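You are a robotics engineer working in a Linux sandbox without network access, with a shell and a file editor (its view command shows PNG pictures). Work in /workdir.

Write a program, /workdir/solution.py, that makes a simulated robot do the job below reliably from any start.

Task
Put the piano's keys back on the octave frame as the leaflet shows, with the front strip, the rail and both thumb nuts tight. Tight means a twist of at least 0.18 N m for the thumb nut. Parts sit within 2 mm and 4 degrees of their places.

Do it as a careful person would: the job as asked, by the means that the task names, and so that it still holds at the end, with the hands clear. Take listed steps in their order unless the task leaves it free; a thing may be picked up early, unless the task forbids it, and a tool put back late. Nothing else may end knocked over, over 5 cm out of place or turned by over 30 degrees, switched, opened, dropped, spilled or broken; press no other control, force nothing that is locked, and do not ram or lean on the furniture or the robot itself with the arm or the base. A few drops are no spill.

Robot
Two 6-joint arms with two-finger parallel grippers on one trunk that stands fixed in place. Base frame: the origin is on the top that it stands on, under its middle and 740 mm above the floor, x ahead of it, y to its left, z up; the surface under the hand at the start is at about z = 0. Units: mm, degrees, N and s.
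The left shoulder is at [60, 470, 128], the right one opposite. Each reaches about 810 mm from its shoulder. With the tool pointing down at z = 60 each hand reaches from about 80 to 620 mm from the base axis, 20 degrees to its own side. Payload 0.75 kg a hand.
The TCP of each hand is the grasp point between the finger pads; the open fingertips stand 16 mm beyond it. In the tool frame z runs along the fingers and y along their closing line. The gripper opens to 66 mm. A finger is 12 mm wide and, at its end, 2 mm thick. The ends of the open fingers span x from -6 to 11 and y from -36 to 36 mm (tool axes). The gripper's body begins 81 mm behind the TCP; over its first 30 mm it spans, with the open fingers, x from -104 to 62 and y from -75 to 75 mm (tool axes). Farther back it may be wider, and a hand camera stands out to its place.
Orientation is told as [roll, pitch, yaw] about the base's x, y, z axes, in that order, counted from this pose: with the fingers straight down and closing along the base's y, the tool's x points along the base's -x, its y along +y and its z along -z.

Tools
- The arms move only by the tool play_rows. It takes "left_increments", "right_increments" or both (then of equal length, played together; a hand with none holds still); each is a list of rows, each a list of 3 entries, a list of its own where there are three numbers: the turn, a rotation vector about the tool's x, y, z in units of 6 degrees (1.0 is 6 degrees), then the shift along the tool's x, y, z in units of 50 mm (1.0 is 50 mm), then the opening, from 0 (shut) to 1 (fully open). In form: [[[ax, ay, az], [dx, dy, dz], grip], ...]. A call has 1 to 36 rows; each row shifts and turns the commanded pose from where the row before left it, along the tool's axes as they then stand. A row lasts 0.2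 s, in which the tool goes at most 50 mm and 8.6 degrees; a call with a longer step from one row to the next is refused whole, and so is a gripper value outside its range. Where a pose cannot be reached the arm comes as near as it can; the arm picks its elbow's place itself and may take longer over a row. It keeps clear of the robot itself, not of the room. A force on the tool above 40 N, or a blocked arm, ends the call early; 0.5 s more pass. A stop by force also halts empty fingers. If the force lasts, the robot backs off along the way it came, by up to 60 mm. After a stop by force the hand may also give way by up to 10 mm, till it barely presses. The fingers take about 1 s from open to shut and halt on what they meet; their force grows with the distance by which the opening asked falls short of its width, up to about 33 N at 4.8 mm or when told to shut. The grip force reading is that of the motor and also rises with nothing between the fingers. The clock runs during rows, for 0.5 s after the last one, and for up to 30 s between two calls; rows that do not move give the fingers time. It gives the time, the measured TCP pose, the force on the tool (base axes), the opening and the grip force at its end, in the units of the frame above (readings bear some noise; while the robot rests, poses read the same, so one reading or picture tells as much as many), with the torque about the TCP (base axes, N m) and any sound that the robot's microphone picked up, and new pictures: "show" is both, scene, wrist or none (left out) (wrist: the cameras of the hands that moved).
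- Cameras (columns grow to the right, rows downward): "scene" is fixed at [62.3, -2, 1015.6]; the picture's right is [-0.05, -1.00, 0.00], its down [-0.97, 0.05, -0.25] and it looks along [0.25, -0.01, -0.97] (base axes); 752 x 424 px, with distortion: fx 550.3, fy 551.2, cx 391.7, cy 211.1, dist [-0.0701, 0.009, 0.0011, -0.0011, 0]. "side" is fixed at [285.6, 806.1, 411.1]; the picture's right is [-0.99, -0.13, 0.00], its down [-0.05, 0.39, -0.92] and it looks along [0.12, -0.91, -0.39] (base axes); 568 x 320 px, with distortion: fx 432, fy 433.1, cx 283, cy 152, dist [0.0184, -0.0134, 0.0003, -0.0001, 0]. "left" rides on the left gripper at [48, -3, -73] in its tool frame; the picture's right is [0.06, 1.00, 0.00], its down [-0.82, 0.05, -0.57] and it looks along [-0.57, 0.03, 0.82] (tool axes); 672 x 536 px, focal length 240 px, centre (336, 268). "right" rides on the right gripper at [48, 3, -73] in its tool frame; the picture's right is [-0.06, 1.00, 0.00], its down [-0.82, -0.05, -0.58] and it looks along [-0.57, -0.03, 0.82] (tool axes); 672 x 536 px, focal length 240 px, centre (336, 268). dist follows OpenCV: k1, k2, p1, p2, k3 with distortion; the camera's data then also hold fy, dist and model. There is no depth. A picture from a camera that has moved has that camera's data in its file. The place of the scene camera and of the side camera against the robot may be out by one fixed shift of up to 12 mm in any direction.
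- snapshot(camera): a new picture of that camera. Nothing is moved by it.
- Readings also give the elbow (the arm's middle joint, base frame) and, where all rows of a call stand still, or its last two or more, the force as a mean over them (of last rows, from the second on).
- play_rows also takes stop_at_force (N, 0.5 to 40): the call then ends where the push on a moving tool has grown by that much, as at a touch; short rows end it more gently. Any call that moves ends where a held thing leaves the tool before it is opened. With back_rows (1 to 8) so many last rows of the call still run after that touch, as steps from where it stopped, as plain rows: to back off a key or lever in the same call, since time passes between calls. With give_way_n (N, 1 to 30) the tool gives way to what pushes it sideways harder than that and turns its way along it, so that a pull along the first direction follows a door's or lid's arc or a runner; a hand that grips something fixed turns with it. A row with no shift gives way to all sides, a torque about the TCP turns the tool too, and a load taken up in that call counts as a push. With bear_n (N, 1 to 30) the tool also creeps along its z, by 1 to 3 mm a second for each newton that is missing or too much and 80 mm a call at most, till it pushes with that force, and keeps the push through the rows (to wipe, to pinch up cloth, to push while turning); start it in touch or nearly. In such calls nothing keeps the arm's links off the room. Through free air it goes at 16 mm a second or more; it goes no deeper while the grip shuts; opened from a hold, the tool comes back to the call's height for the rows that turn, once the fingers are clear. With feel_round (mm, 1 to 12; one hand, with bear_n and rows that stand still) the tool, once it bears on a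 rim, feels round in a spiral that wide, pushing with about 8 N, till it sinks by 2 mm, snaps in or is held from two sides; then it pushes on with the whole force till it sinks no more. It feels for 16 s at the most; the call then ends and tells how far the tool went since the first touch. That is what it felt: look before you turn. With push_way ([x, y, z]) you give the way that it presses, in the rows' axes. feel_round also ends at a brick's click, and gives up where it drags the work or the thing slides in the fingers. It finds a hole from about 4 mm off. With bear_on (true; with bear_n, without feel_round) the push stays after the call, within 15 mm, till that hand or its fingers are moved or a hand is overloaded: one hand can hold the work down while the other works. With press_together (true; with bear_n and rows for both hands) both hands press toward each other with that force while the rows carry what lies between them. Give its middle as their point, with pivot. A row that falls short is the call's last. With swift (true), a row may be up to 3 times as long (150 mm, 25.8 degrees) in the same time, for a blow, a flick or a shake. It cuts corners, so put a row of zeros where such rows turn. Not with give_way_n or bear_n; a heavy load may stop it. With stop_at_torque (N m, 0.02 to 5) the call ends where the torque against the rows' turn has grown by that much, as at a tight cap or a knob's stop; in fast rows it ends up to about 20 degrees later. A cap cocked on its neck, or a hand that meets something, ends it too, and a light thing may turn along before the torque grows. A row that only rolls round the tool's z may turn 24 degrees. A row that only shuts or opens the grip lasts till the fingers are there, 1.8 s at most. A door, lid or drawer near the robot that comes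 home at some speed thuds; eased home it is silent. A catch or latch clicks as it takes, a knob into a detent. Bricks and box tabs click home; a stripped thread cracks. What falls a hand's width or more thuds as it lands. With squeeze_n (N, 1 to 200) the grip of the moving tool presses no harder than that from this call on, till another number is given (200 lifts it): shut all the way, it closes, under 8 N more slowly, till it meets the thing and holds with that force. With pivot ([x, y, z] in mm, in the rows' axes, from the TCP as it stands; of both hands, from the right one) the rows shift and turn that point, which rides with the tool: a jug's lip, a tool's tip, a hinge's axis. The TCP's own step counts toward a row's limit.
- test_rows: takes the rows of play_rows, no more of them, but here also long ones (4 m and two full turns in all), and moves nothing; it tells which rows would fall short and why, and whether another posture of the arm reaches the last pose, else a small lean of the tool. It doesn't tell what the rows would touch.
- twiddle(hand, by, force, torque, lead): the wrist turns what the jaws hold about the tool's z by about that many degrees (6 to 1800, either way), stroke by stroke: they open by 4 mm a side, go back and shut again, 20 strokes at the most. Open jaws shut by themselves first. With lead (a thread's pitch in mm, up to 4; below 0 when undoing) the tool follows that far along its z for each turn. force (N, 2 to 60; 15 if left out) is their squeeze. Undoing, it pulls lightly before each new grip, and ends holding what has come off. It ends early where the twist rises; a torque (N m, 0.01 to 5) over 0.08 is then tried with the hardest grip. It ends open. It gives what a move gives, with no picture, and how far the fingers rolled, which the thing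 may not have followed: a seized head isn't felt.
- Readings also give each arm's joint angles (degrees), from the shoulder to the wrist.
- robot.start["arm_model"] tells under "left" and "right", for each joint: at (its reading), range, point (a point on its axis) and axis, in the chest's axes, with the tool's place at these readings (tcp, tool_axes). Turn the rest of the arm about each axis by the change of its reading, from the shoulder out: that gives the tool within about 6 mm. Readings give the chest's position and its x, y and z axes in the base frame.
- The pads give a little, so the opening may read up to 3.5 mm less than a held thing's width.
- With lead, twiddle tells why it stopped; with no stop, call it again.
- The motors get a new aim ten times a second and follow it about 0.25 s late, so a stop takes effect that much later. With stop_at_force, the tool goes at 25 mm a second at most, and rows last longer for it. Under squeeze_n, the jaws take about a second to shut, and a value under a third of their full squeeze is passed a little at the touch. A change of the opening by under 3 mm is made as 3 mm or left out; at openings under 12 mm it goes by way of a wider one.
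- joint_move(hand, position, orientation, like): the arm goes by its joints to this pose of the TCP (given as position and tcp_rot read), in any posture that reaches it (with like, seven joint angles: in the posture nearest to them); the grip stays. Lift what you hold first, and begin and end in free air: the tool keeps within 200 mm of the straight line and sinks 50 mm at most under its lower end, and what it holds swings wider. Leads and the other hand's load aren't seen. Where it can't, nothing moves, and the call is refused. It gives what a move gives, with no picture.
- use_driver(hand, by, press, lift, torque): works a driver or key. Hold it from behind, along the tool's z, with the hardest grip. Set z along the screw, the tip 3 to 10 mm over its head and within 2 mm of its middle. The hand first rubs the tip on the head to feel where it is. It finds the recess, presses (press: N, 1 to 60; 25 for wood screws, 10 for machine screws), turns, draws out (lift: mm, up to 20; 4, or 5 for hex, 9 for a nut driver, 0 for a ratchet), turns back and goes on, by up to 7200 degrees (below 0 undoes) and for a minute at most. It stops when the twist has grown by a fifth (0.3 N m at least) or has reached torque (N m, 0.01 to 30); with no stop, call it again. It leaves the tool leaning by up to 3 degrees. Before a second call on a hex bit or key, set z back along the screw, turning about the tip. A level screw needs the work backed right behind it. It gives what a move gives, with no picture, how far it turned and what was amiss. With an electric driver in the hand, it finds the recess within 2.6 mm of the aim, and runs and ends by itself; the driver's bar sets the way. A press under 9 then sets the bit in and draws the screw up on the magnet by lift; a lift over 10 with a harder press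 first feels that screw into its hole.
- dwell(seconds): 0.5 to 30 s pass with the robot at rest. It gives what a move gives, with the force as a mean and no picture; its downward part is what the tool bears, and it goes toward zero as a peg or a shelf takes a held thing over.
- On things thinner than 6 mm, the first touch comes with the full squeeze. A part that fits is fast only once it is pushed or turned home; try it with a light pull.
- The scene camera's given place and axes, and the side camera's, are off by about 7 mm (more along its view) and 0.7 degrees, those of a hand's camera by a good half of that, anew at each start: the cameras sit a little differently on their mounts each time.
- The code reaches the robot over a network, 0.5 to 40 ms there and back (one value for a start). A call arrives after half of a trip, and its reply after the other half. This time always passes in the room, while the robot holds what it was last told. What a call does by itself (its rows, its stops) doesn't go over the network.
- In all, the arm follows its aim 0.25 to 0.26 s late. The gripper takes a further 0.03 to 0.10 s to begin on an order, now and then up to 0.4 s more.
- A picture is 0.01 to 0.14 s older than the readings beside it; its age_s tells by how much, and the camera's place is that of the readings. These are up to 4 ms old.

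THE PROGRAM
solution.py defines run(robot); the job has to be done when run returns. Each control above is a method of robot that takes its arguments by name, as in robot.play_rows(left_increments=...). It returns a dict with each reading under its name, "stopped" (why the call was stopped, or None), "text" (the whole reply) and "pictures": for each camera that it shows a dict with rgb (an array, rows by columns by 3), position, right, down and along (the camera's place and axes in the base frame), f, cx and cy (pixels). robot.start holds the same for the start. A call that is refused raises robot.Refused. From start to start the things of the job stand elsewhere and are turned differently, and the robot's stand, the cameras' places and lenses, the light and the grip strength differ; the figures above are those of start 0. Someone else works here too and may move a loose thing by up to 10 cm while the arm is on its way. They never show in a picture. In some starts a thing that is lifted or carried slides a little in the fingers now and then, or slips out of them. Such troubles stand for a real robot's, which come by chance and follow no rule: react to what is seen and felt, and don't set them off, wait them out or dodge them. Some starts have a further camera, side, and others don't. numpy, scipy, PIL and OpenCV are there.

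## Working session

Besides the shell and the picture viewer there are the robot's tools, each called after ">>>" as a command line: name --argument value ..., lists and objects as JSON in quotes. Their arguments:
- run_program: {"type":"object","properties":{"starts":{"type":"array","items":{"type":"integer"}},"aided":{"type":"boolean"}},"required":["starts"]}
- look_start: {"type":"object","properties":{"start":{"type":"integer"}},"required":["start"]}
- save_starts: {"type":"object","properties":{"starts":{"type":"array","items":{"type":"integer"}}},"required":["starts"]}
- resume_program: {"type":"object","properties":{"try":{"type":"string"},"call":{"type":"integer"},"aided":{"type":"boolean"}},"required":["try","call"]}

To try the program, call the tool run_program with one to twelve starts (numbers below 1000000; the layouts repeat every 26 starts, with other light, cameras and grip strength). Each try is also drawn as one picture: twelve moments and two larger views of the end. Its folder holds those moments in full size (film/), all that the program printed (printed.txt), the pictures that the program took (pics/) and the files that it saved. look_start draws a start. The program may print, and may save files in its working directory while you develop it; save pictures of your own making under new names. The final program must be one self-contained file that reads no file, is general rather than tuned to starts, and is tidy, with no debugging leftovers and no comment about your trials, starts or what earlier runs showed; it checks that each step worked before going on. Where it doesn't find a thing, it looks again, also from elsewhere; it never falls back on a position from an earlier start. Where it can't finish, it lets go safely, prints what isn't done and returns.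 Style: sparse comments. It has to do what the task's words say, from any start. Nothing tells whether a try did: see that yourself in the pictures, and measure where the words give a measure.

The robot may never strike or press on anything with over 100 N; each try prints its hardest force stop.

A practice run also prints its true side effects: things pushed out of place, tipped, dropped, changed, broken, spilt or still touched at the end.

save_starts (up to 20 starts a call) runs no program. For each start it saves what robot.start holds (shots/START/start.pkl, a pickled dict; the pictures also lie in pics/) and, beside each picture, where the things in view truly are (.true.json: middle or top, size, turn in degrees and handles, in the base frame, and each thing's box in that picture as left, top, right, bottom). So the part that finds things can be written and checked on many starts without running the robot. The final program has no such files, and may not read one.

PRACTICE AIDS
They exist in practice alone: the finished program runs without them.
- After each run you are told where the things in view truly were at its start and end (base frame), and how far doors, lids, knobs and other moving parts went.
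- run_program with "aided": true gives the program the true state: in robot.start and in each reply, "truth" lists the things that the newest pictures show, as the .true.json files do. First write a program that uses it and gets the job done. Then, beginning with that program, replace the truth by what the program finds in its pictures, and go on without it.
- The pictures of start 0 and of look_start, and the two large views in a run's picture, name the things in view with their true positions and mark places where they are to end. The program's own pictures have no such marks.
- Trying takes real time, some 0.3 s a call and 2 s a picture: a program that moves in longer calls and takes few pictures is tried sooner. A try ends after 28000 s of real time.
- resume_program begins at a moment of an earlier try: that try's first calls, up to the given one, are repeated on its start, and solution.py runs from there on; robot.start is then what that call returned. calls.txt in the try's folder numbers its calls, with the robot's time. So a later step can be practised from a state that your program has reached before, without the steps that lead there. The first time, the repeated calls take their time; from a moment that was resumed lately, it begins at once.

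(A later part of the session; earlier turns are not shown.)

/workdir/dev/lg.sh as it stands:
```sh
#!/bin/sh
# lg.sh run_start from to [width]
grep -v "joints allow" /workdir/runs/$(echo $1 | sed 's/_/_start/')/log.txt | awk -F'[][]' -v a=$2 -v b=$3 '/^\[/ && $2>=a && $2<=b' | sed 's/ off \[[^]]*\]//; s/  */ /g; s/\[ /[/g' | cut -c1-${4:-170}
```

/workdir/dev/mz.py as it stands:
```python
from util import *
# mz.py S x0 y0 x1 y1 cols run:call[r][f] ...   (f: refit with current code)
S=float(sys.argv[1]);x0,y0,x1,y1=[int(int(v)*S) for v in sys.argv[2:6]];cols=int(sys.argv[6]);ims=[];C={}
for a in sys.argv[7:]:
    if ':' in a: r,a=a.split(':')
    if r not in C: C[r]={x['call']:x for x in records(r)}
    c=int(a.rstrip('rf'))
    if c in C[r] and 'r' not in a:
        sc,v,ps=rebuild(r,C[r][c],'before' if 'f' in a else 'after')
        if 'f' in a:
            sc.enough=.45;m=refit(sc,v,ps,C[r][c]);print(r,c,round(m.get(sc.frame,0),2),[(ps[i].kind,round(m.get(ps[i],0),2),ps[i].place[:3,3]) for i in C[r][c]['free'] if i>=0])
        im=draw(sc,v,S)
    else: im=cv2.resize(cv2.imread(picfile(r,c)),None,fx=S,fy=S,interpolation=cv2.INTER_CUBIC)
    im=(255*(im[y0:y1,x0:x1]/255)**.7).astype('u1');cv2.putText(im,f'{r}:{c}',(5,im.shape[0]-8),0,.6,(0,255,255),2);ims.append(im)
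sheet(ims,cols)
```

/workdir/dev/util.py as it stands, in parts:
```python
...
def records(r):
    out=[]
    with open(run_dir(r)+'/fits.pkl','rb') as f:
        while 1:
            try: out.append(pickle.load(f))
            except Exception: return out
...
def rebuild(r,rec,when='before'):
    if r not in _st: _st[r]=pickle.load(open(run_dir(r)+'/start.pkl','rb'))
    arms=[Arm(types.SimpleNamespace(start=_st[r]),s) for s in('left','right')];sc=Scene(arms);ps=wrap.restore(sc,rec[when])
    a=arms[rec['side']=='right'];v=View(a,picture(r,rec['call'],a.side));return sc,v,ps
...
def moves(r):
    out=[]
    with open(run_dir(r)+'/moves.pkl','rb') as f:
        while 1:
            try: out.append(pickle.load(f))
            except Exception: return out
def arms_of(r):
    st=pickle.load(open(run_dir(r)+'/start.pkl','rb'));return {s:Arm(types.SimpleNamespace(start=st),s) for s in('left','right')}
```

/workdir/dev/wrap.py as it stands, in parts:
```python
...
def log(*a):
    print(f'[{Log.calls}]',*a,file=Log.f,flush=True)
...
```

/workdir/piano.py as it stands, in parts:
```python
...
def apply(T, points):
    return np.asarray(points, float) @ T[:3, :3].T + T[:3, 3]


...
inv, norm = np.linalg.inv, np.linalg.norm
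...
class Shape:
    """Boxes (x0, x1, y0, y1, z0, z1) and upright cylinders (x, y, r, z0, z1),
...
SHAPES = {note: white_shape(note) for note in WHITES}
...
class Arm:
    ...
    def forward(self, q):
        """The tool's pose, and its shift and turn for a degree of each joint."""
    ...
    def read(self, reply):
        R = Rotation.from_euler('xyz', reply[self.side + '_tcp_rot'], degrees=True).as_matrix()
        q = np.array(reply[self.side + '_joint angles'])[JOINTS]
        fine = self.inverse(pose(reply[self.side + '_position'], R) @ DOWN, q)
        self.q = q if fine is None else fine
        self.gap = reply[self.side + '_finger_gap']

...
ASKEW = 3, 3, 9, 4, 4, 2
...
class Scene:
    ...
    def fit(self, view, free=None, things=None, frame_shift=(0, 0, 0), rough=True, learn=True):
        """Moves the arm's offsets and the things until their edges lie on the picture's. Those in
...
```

```bash
cd /workdir; export OMP_NUM_THREADS=1; python dev/mz.py 1.1 0 0 672 536 2 028_318:465 467r 028_324:578 580r; cat runs/028_start318/printed.txt | tail -5 | cut -c1-1500
```

```text
ssssss|C pLc|D pLc|E pLc|F pLc|G pL<143:the left arm stopped: stopped in row 6 (left hand): the held thing left the tool; the commanded pose is now the measured one>spLc|A pdpLc|B pdpLLc|black pdpLc|black pLc|black pLc|black pLc|black pLc|strip pLc<467:it is not in its seat><467:no arm can take it to its place> calls 468 t 683 real 1875
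```

View /workdir/tmp/a.jpg

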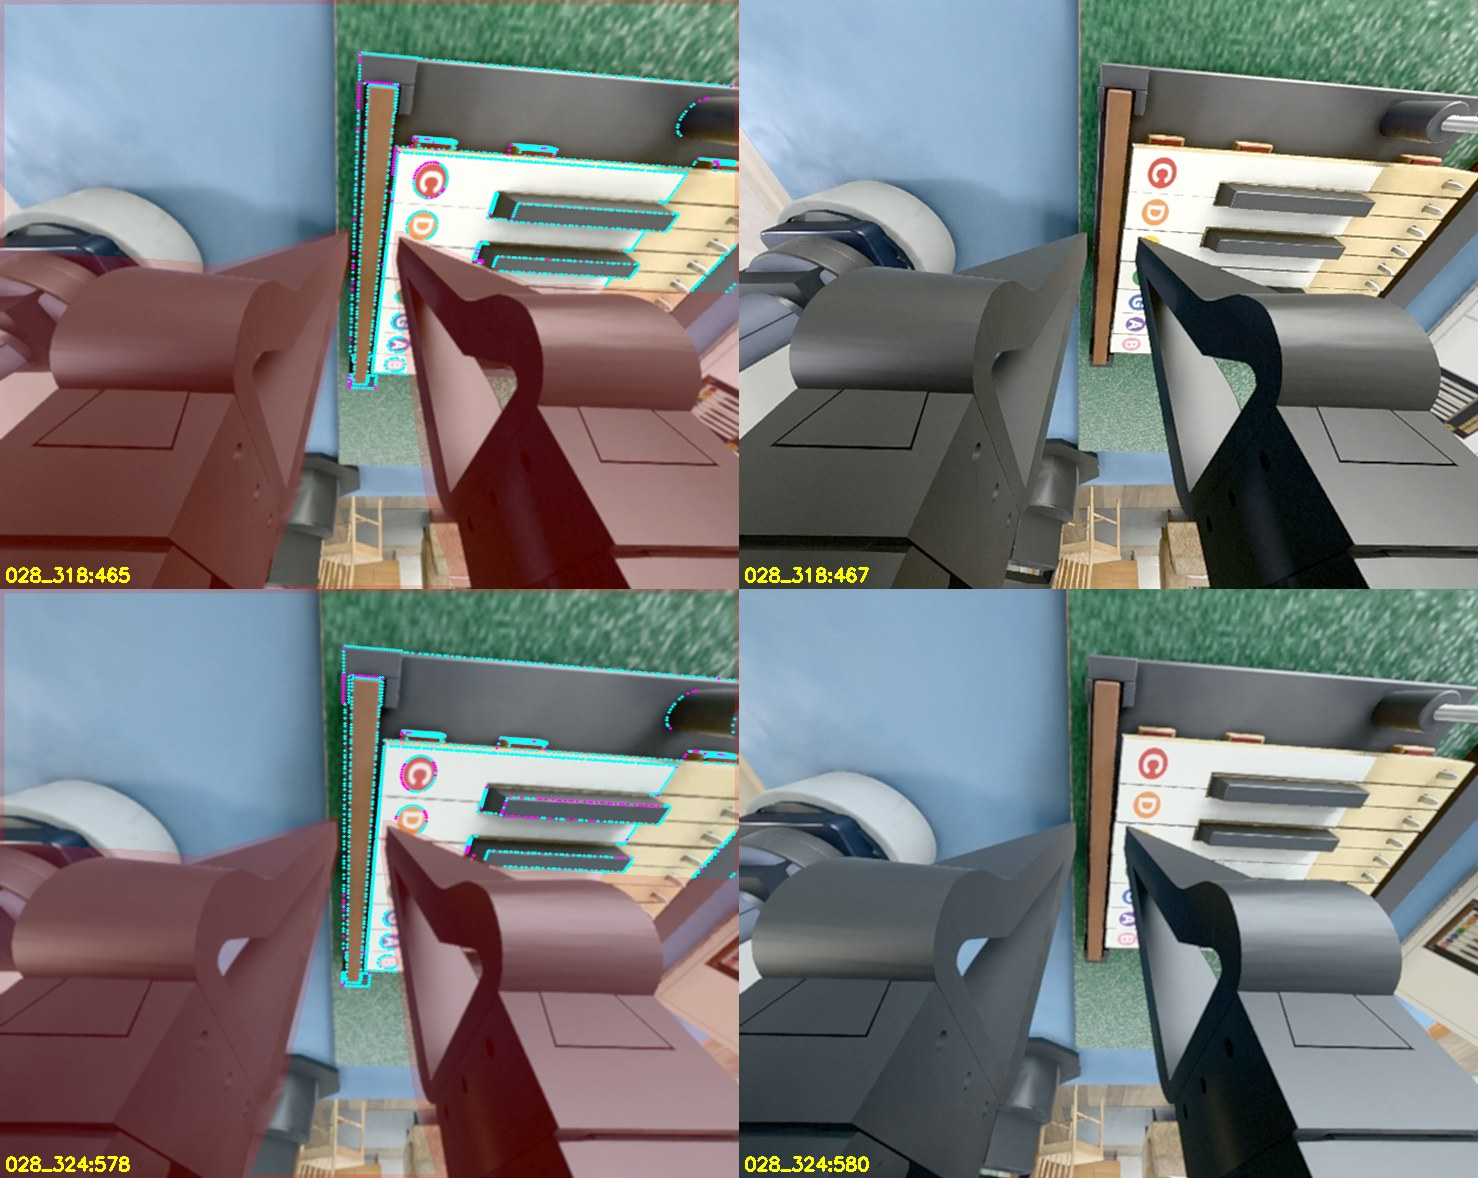

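```bash
cd /workdir; grep -h " check [01]" runs/028_*/log.txt | sed 's/^\[[0-9]*\] *//; s/|.*//; s/  */ /g' | grep -E "^(strip|rail|nut)" | sort | cut -c1-100; python - <<'E'
import re,glob,numpy as np,collections
d=collections.defaultdict(list)
for f in glob.glob('/workdir/runs/028_*/log.txt'):
    for l in open(f):
        m=re.match(r'\[\d+\]\s+(\w+) check ([\d.]+) (.*?)\|',l)
        if m and m[1] not in('strip','rail','nut'):
            v=np.array(re.findall(r'-?[\d.]+',m[3]),float).reshape(-1,3)
            d['black' if m[1]=='black' else 'white'].append(np.r_[float(m[2]),v[[0,1]].ravel()])
np.set_printoptions(precision=2,suppress=True)
for k,v in d.items():
    v=np.array(v);print(k,len(v));print(np.percentile(v,[0,5,50,95,100],axis=0))
E
```

```text
nut check 0.91 [[ 0.1 -0.1 0.0]] 
nut check 0.92 [[ 0.0 -0.1 -0.7]] 
nut check 0.92 [[-0.1 0.0 -1.0]] 
nut check 0.92 [[0.2 0.1 0.3]] 
nut check 0.93 [[ 0.0 0.0 -0.5]] 
nut check 0.94 [[ 0.3 -0.3 0.1]] 
nut check 0.94 [[-0.3 -0.1 -0.1]] 
nut check 0.94 [[0.1 0.2 0.4]] 
nut check 0.95 [[-0.2 -0.0 -1.0]] 
nut check 0.96 [[ 0.0 0.0 -0.4]] 
nut check 0.96 [[ 0.0 0.1 -0.1]] 
nut check 0.96 [[ 0.4 -0.0 0.8]] 
nut check 0.96 [[0.1 0.2 0.3]] 
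nut check 0.97 [[-0.0 0.2 0.1]] 
nut check 0.99 [[ 0.2 0.0 -0.3]] 
nut check 0.99 [[ 0.3 0.0 -0.1]] 
rail check 0.63 [[-0.3 0.2 -1.3] [-0.3 -0.1 -4.2]] 
rail check 0.7 [[-1.2 -0.3 0.0] [-1.2 -0.2 1.8]] 
rail check 0.76 [[ 0.0 0.7 -1.4] [ 0.0 0.0 -0.5]] 
rail check 0.79 [[-0.7 0.4 -0.4] [-0.7 -0.1 0.7]] 
rail check 0.8 [[ 0.0 0.5 -0.3] [ 0.0 0.3 -0.2]] 
rail check 0.81 [[0.7 0.3 1.9] [0.7 0.0 1.1]] 
rail check 0.89 [[-0.1 -0.0 -0.8] [-0.1 -0.2 0.2]] 
rail check 0.9 [[ 0.4 0.3 -1.2] [ 0.4 -0.3 -0.3]] 
strip check 0.99 [[-0.3 0.2 4.4] [-0.4 0.1 -0.3]] 
strip check 1.0 [[-0.0 0.5 2.2] [-0.0 0.2 -0.1]] 
strip check 1.0 [[-0.1 0.2 3.1] [-0.1 0.3 0.8]] 
strip check 1.0 [[-0.2 0.1 4.1] [-0.2 0.4 -0.3]] 
strip check 1.0 [[-0.2 0.4 2.5] [-0.2 -0.0 0.5]] 
strip check 1.0 [[-0.3 0.1 3.7] [-0.3 0.1 -0.1]] 
strip check 1.0 [[-0.3 0.2 4.2] [-0.4 0.1 0.2]] 
strip check 1.0 [[-0.3 0.4 4.9] [-0.3 -0.1 0.3]] 
strip check 1.0 [[-0.4 0.1 5.6] [-0.5 0.2 -0.3]] 
strip check 1.0 [[-0.4 0.2 5.2] [-0.5 0.2 -0.5]] 
strip check 1.0 [[-0.7 0.2 8.3] [-0.9 0.2 -0.4]] 
strip check 1.0 [[-0.8 0.2 10.2] [-1.1 0.3 -0.0]] 
white 78
[[ 0.99 -0.4  -0.6  -0.6  -0.4  -0.7  -0.6 ]
 [ 1.   -0.32 -0.4  -0.21 -0.32 -0.52 -0.32]
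 [ 1.    0.1   0.1   0.1   0.1  -0.2   0.3 ]
 [ 1.    0.6   0.5   0.6   0.6   0.31  1.  ]
 [ 1.    0.6   0.6   0.8   0.6   0.6   1.5 ]]
black 50
[[ 0.68 -1.8  -0.6  -0.7  -1.8  -0.6  -1.3 ]
 [ 0.71 -1.03 -0.4  -0.55 -1.03 -0.4  -1.  ]
 [ 0.85  0.05 -0.1   0.05  0.05 -0.    0.2 ]
 [ 0.97  0.55  0.1   1.45  0.55  0.3   2.59]
 [ 0.99  0.9   0.8   2.    0.9   1.    3.7 ]]
```

```bash
cd /workdir; dev/lg.sh 028_322 270 345 200
```

```text
[271] fit r fr 0.80 black 0.92 hand [-80.0 0.1 22.0] [-0.4 -0.4 179.7] [139.2 6.6 65.4] F [296.6 90.8] -3.8 0.3s
[273] fit r fr 0.00 black 0.94 hand [-80.0 0.1 22.0] [-0.5 -0.4 179.7] [137.0 3.9 44.1] F [296.6 90.8] -3.8 0.5s
[273] fit r fr 0.00 black 0.94 hand [-80.0 0.1 22.0] [-0.4 -0.4 179.7] [137.0 3.9 44.1] F [296.6 90.8] -3.8 0.7s
[276] pick left black t=392
[279] fit l fr 0.93 black 0.96 [136.7 -0.8 91.0] F [296.7 90.8] -3.8 0.6s
[281] fit l fr 0.92 black 0.90 [140.6 -4.1 61.9] F [296.6 90.8] -3.8 0.4s
[283] fit l fr 0.90 black 0.95 [138.8 -5.6 38.3] F [296.6 90.7] -3.8 0.3s
[284] lower left black (0, 0) t=408
[285] !! stopped in row 5 (left hand): the held thing left the tool; the commanded pose is now the measured one ['stopped in row 5 (left hand): the held thing left the tool; the commanded pose is now 
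[285] TROUBLE in lower the left arm stopped: stopped in row 5 (left hand): the held thing left the tool; the commanded pose is now the measured one
[286] pick right black t=411
[289] fit r fr 0.00 black 0.99 [418.2 -190.3 105.4] F [296.7 90.9] -3.8 0.4s
[291] fit r fr 0.00 black 0.97 [419.6 -185.8 74.3] F [296.8 90.9] -3.8 0.2s
[293] fit r fr 0.00 black 0.69 [420.0 -185.6 49.7] F [296.8 90.9] -3.8 0.2s
[294] put_down right black t=426
[297] fit r fr 0.79 black 0.79 hand [-80.2 0.2 20.6] [-0.5 -0.4 179.7] [135.4 4.5 67.9] F [296.8 90.9] -3.8 0.2s
[299] fit r fr 0.76 black 0.78 hand [-80.3 0.4 20.6] [-0.0 -0.5 179.5] [134.3 9.6 66.5] F [296.8 90.9] -3.8 0.4s
[300] !! stopped in row 7 (right hand): the force on the tool passed its limit at 42 N (the readings are from after the stop); the commanded pose is now the measured one ['stops so far: 1, the hardest
[300] TROUBLE in put_down the right arm stopped: stopped in row 7 (right hand): the force on the tool passed its limit at 42 N (the readings are from after the stop); the commanded pose is now the mea
[300] put_down right black t=440
[301] !! None ['stops so far: 1, the hardest at 42 N']
[302] !! None ['stops so far: 1, the hardest at 42 N']
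[303] !! None ['stops so far: 1, the hardest at 42 N']
[304] !! None ['stops so far: 1, the hardest at 42 N']
[305] !! None ['stops so far: 1, the hardest at 42 N']
[306] !! None ['stops so far: 1, the hardest at 42 N']
[306] survey right (280, 130, 300, 0) t=457
[307] !! None ['stops so far: 1, the hardest at 42 N']
[308] fit r fr 0.95 [285.1 -134.6 300.9] F [297.1 91.3] -3.7 2.2s
[308] pick right black t=462
[309] !! None ['stops so far: 1, the hardest at 42 N']
[310] fit r fr 0.00 black 0.90 [419.3 -183.4 103.4] F [297.1 91.3] -3.7 0.3s
[311] !! None ['stops so far: 1, the hardest at 42 N']
[312] fit r fr 0.00 black 0.96 [424.3 -189.2 73.5] F [297.1 91.3] -3.7 0.2s
[313] !! None ['stops so far: 1, the hardest at 42 N']
[314] fit r fr 0.00 black 0.95 [422.6 -186.3 50.0] F [297.1 91.3] -3.7 0.5s
[315] !! None ['stops so far: 1, the hardest at 42 N']
[315] put_down right black t=475
[316] !! None ['stops so far: 1, the hardest at 42 N']
[317] !! None ['stops so far: 1, the hardest at 42 N']
[318] fit r fr 0.81 black 0.76 hand [-79.6 0.2 20.5] [-0.2 -0.4 179.8] [138.3 6.0 69.1] F [297.1 91.3] -3.7 0.2s
[319] !! None ['stops so far: 1, the hardest at 42 N']
[320] fit r fr 0.82 black 0.72 hand [-79.7 0.1 20.4] [-0.9 -0.5 179.6] [138.4 8.5 66.6] F [297.1 91.3] -3.7 0.5s
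[321] !! stopped in row 7 (right hand): the force on the tool passed its limit at 40 N (the readings are from after the stop); the commanded pose is now the measured one ['stops so far: 2, the hardest
[321] TROUBLE in put_down the right arm stopped: stopped in row 7 (right hand): the force on the tool passed its limit at 40 N (the readings are from after the stop); the commanded pose is now the mea
[321] put_down right black t=490
[322] !! None ['stops so far: 2, the hardest at 42 N']
[323] !! None ['stops so far: 2, the hardest at 42 N']
[324] !! None ['stops so far: 2, the hardest at 42 N']
[325] !! None ['stops so far: 2, the hardest at 42 N']
[326] !! None ['stops so far: 2, the hardest at 42 N']
[327] !! None ['stops so far: 2, the hardest at 42 N']
[327] survey right (280, 130, 300, 0) t=506
[328] !! None ['stops so far: 2, the hardest at 42 N']
[329] fit r fr 0.95 [284.1 -134.0 300.3] F [297.3 91.6] -3.7 0.9s
[329] pick right black t=511
[330] !! None ['stops so far: 2, the hardest at 42 N']
[331] fit r fr 0.00 black 0.96 [419.6 -183.9 103.8] F [297.2 91.5] -3.7 0.2s
[332] !! None ['stops so far: 2, the hardest at 42 N']
[333] fit r fr 0.00 black 0.98 [422.7 -186.8 72.9] F [297.3 91.5] -3.7 0.2s
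[334] !! None ['stops so far: 2, the hardest at 42 N']
[335] fit r fr 0.00 black 0.96 [422.6 -186.8 50.0] F [297.3 91.5] -3.7 0.8s
[336] !! None ['stops so far: 2, the hardest at 42 N']
[336] put_down right black t=524
[337] !! None ['stops so far: 2, the hardest at 42 N']
[338] !! None ['stops so far: 2, the hardest at 42 N']
[339] fit r fr 0.82 black 0.73 hand [-79.6 0.2 21.4] [-0.4 -0.6 179.8] [137.9 5.6 70.0] F [297.3 91.5] -3.7 0.2s
[340] !! None ['stops so far: 2, the hardest at 42 N']
[341] fit r fr 0.79 black 0.66 hand [-79.8 0.1 21.3] [-1.4 -0.7 179.6] [136.7 9.0 66.9] F [297.3 91.6] -3.7 0.3s
[341] fit r fr 0.77 black 0.79 hand [-80.6 0.2 19.3] [1.3 -1.6 179.7] [136.7 9.0 66.9] F [297.3 91.6] -3.7 0.2s
[342] !! stopped in row 6 (right hand): the force on the tool passed its limit at 48 N (the readings are from after the stop); the commanded pose is now the measured one ['stops so far: 3, the hardest
[342] TROUBLE in put_down the right arm stopped: stopped in row 6 (right hand): the force on the tool passed its limit at 48 N (the readings are from after the stop); the commanded pose is now the mea
[342] put_down right black t=538
[343] !! None ['stops so far: 3, the hardest at 48 N']
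[344] !! None ['stops so far: 3, the hardest at 48 N']
[345] !! None ['stops so far: 3, the hardest at 48 N']
```

```bash
cd /workdir; dev/lg.sh 028_303 44 66 200;  python dev/mz.py 1.1 0 0 672 536 2 028_303:54r 57r 59r 61r
```

```text
[45] check left C t=77
[46] fit l fr 0.98 C 1.00 [287.3 57.6 102.2] F [284.0 -17.0] 1.0 0.7s
[46] C check 1.0 [[-0.0 -0.2 0.0] [0.0 -0.4 1.5] [0.0 -0.4 1.4]] | fr 0.98 C 1.00 fz -2.2
[46] install D t=77
[46] pick right D t=77
[49] fit r fr 1.00 D 0.92 [297.3 -174.2 90.8] F [284.1 -17.0] 1.0 0.4s
[51] fit r fr 1.00 D 1.00 [301.7 -176.8 61.6] F [283.9 -17.2] 1.0 0.3s
[53] fit r fr 0.89 D 1.00 [299.0 -177.3 36.0] F [283.6 -17.4] 0.9 0.2s
[54] lower right D (0, 0) t=90
[55] !! stopped in row 8 (right hand): the held thing left the tool; the commanded pose is now the measured one ['stopped in row 8 (right hand): the held thing left the tool; the commanded pose is now
[55] TROUBLE in lower the right arm stopped: stopped in row 8 (right hand): the held thing left the tool; the commanded pose is now the measured one
[56] survey right (np.float64(272.4953992417336), np.float64(75.59720869362295), 240, np.float64(-4.624769962086679)) t=94
[58] fit r fr 0.94 [271.8 -76.6 238.8] F [283.6 -17.4] 0.9 0.9s
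[58] survey left (370, 110, 250, -18) t=96
[61] fit l fr 0.96 [370.2 112.3 248.2] F [283.6 -17.3] 0.9 0.5s
[61] survey right (370, 110, 250, -18) t=105
[64] fit r fr 0.91 [369.3 -111.0 256.2] F [283.4 -17.5] 0.9 0.6s
[64] survey left (195, 80, 240, 0) t=112[ WARN:0@0.276] global loadsave.cpp:275 findDecoder imread_(''): can't open/read file: check file path/integrity
Traceback (most recent call last):
  File "/workdir/dev/mz.py", line 13, in <module>
    else: im=cv2.resize(cv2.imread(picfile(r,c)),None,fx=S,fy=S,interpolation=cv2.INTER_CUBIC)
             ~~~~~~~~~~^^^^^^^^^^^^^^^^^^^^^^^^^^^^^^^^^^^^^^^^^^^^^^^^^^^^^^^^^^^^^^^^^^^^^^^
cv2.error: OpenCV(4.12.0) /io/opencv/modules/imgproc/src/resize.cpp:4208: error: (-215:Assertion failed) !ssize.empty() in function 'resize'
```

```bash
cd /workdir; python dev/mz.py 1.1 0 0 672 536 2 028_303:53r 58 64r 58r; ls runs/028_start303/film
```

```text
00_0s.png
01_29s.png
02_49s.png
03_72s.png
04_93s.png
05_117s.png
06_140s.png
07_170s.png
08_203s.png
09_255s.png
10_307s.png
11_355s.png
```

View /workdir/tmp/a.jpg

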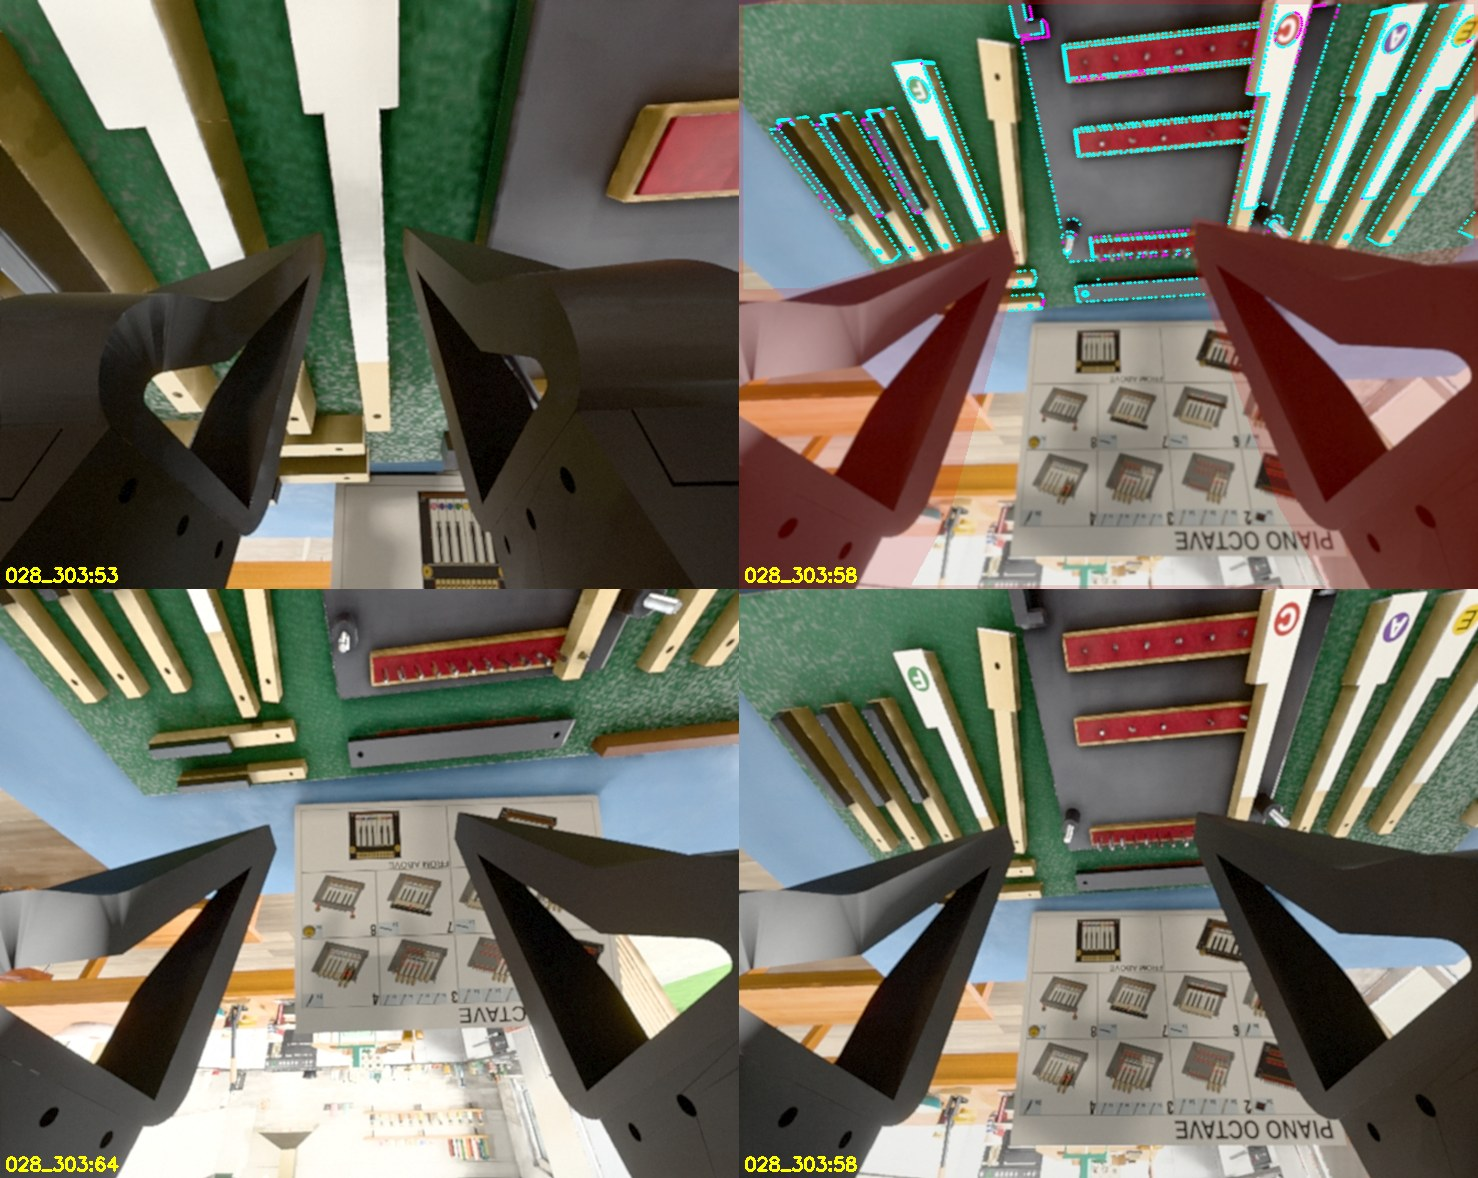

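```bash
cd /workdir; cat > dev/slips.py <<'E'
from util import *
import re
for f in sorted(glob.glob('/workdir/runs/0[23]*/log.txt')):
    r=f.split('/')[-2].replace('start','');L=open(f).read().split('\n')
    for i,l in enumerate(L):
        m=re.match(r'\[(\d+)\]\s+!! stopped in row (\d+) \((\w+) hand\): the held thing left',l)
        if m:
            c=int(m[1]);prev=[x for x in L[:i] if re.match(r'\[\d+\] (pick|lower|put_down)',x)][-2:]
            try:
                mv=[x for x in moves(r) if x[0]==c][0];a=arms_of(r)[mv[1]]
                p0=a.forward(mv[2]+mv[7])[0][:3,3];p1=a.forward(mv[5]+mv[7])[0][:3,3]
                print(r,c,'row',m[2],'of',len(mv[4]),[' '.join(p.split()[1:4]) for p in prev],p0.round(),p1.round(),'gap',mv[8])
            except Exception as e: print(r,c,m[2],prev,e)
E
python dev/slips.py; ls runs | wc -l
```

```text
022_52 303 row 6 of 19 ['pick right nut', 'lower right nut'] [145.00  -0.00  19.00] [176.00   1.00 117.00] gap 0.0
022_55 338 10 ['[258] pick right nut  t=354', '[266] lower right nut  (0, 0) t=370'] list index out of range
023_55 386 5 [] list index out of range
023_55 405 5 [] list index out of range
023_55 410 4 [] list index out of range
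025_121 419 row 5 of 22 ['pick left strip', 'lower left strip'] [462.00 295.00  47.00] [431.00 264.00 136.00] gap 0.0
025_121 438 row 5 of 22 ['pick left strip', 'lower left strip'] [457.00 311.00  46.00] [434.00 280.00 136.00] gap 0.0
027_207 429 row 5 of 18 ['pick right black', 'lower right black'] [ 273.00 -333.00   49.00] [ 278.00 -295.00  135.00] gap 0.0
027_207 535 row 6 of 14 ['pick left rail', 'lower left rail'] [461.00  59.00  30.00] [419.00  60.00 113.00] gap 0.0
027_207 556 row 6 of 12 ['pick left rail', 'lower left rail'] [457.00  74.00  31.00] [395.00  66.00 116.00] gap 0.0
028_303 55 row 8 of 16 ['pick right D', 'lower right D'] [ 299.00 -178.00   35.00] [292.00 -76.00 121.00] gap 0.0
028_313 457 row 5 of 12 ['pick right rail', 'lower right rail'] [ 460.00 -103.00   32.00] [ 452.00 -106.00  120.00] gap 0.0
028_315 252 row 5 of 19 ['pick right B', 'lower right B'] [154.00   4.00  23.00] [158.00   5.00 124.00] gap 0.0
028_315 547 row 5 of 37 ['pick left nut', 'lower left nut'] [201.00 265.00  32.00] [204.00 262.00 120.00] gap 0.0
028_318 143 row 6 of 21 ['pick left G', 'lower left G'] [325.00 348.00  35.00] [315.00 271.00 123.00] gap 0.0
028_322 285 row 5 of 20 ['pick left black', 'lower left black'] [139.00  -5.00  37.00] [145.00  -4.00 138.00] gap 0.0
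028_322 442 row 6 of 29 ['pick right black', 'put_down right black'] [ 427.00 -193.00   50.00] [ 415.00 -181.00  140.00] gap 0.0
028_326 596 11 ['[512] pick left nut  t=676', '[520] lower left nut  (0, 0) t=689'] list index out of range
83
```

```bash
cd /workdir; cat > dev/t20.py <<'E'
from util import *
import re
for w,h,L in [(5.8,25.8,105.8),(6.0,25.8,105.8),(6.0,26.2,106),(6.1,26,106)]:
  SHAPES['strip']=Shape([(-L,L,-w,w,0,h,'brown','brown side')]);out=[];out2=[]
  for r in ['028_301','028_306','028_308','028_318','028_324']:
    for rec in records(r):
        ks=[p[0] for p in rec['before']['parts']]
        if any(i>=0 and ks[i]=='strip' and rec['before']['parts'][i][2]=='frame' for i in rec['free']):
            sc,v,ps=rebuild(r,rec);p=[p for p in ps if p.kind=='strip'][0];seat=p.place.copy()
            m=sc.fit(v,{p:ASKEW});e=np.array([[-103,0,0],[103,0,0.]]);out.append((apply(inv(seat)@p.place,e)-e)[:,2])
  print(w,h,L,np.array(out).T.round(1).tolist())
E
python dev/t20.py; python dev/mz.py 5 300 40 420 200 2 028_318:467r 467
```

```text
5.8 25.8 105.8 [[7.4, 6.6, 5.4, 8.2, 8.3, 8.4, 10.2], [-0.2, 0.3, -0.4, -0.6, -0.4, -0.3, -0.0]]
6.0 25.8 105.8 [[2.1, 1.3, 0.1, 2.9, 2.8, 3.4, 4.6], [-0.5, -0.0, -0.4, -0.7, -0.5, -0.3, -0.3]]
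6.0 26.2 106 [[1.4, 1.0, -0.2, 2.7, 2.6, 3.0, 4.1], [-1.1, -0.7, -1.1, -1.3, -1.2, -1.0, -1.0]]
6.1 26 106 [[-1.2, -1.5, -2.9, -0.1, -0.2, 0.7, 1.5], [-0.7, -0.6, -0.9, -1.2, -1.0, -0.8, -0.8]]
```

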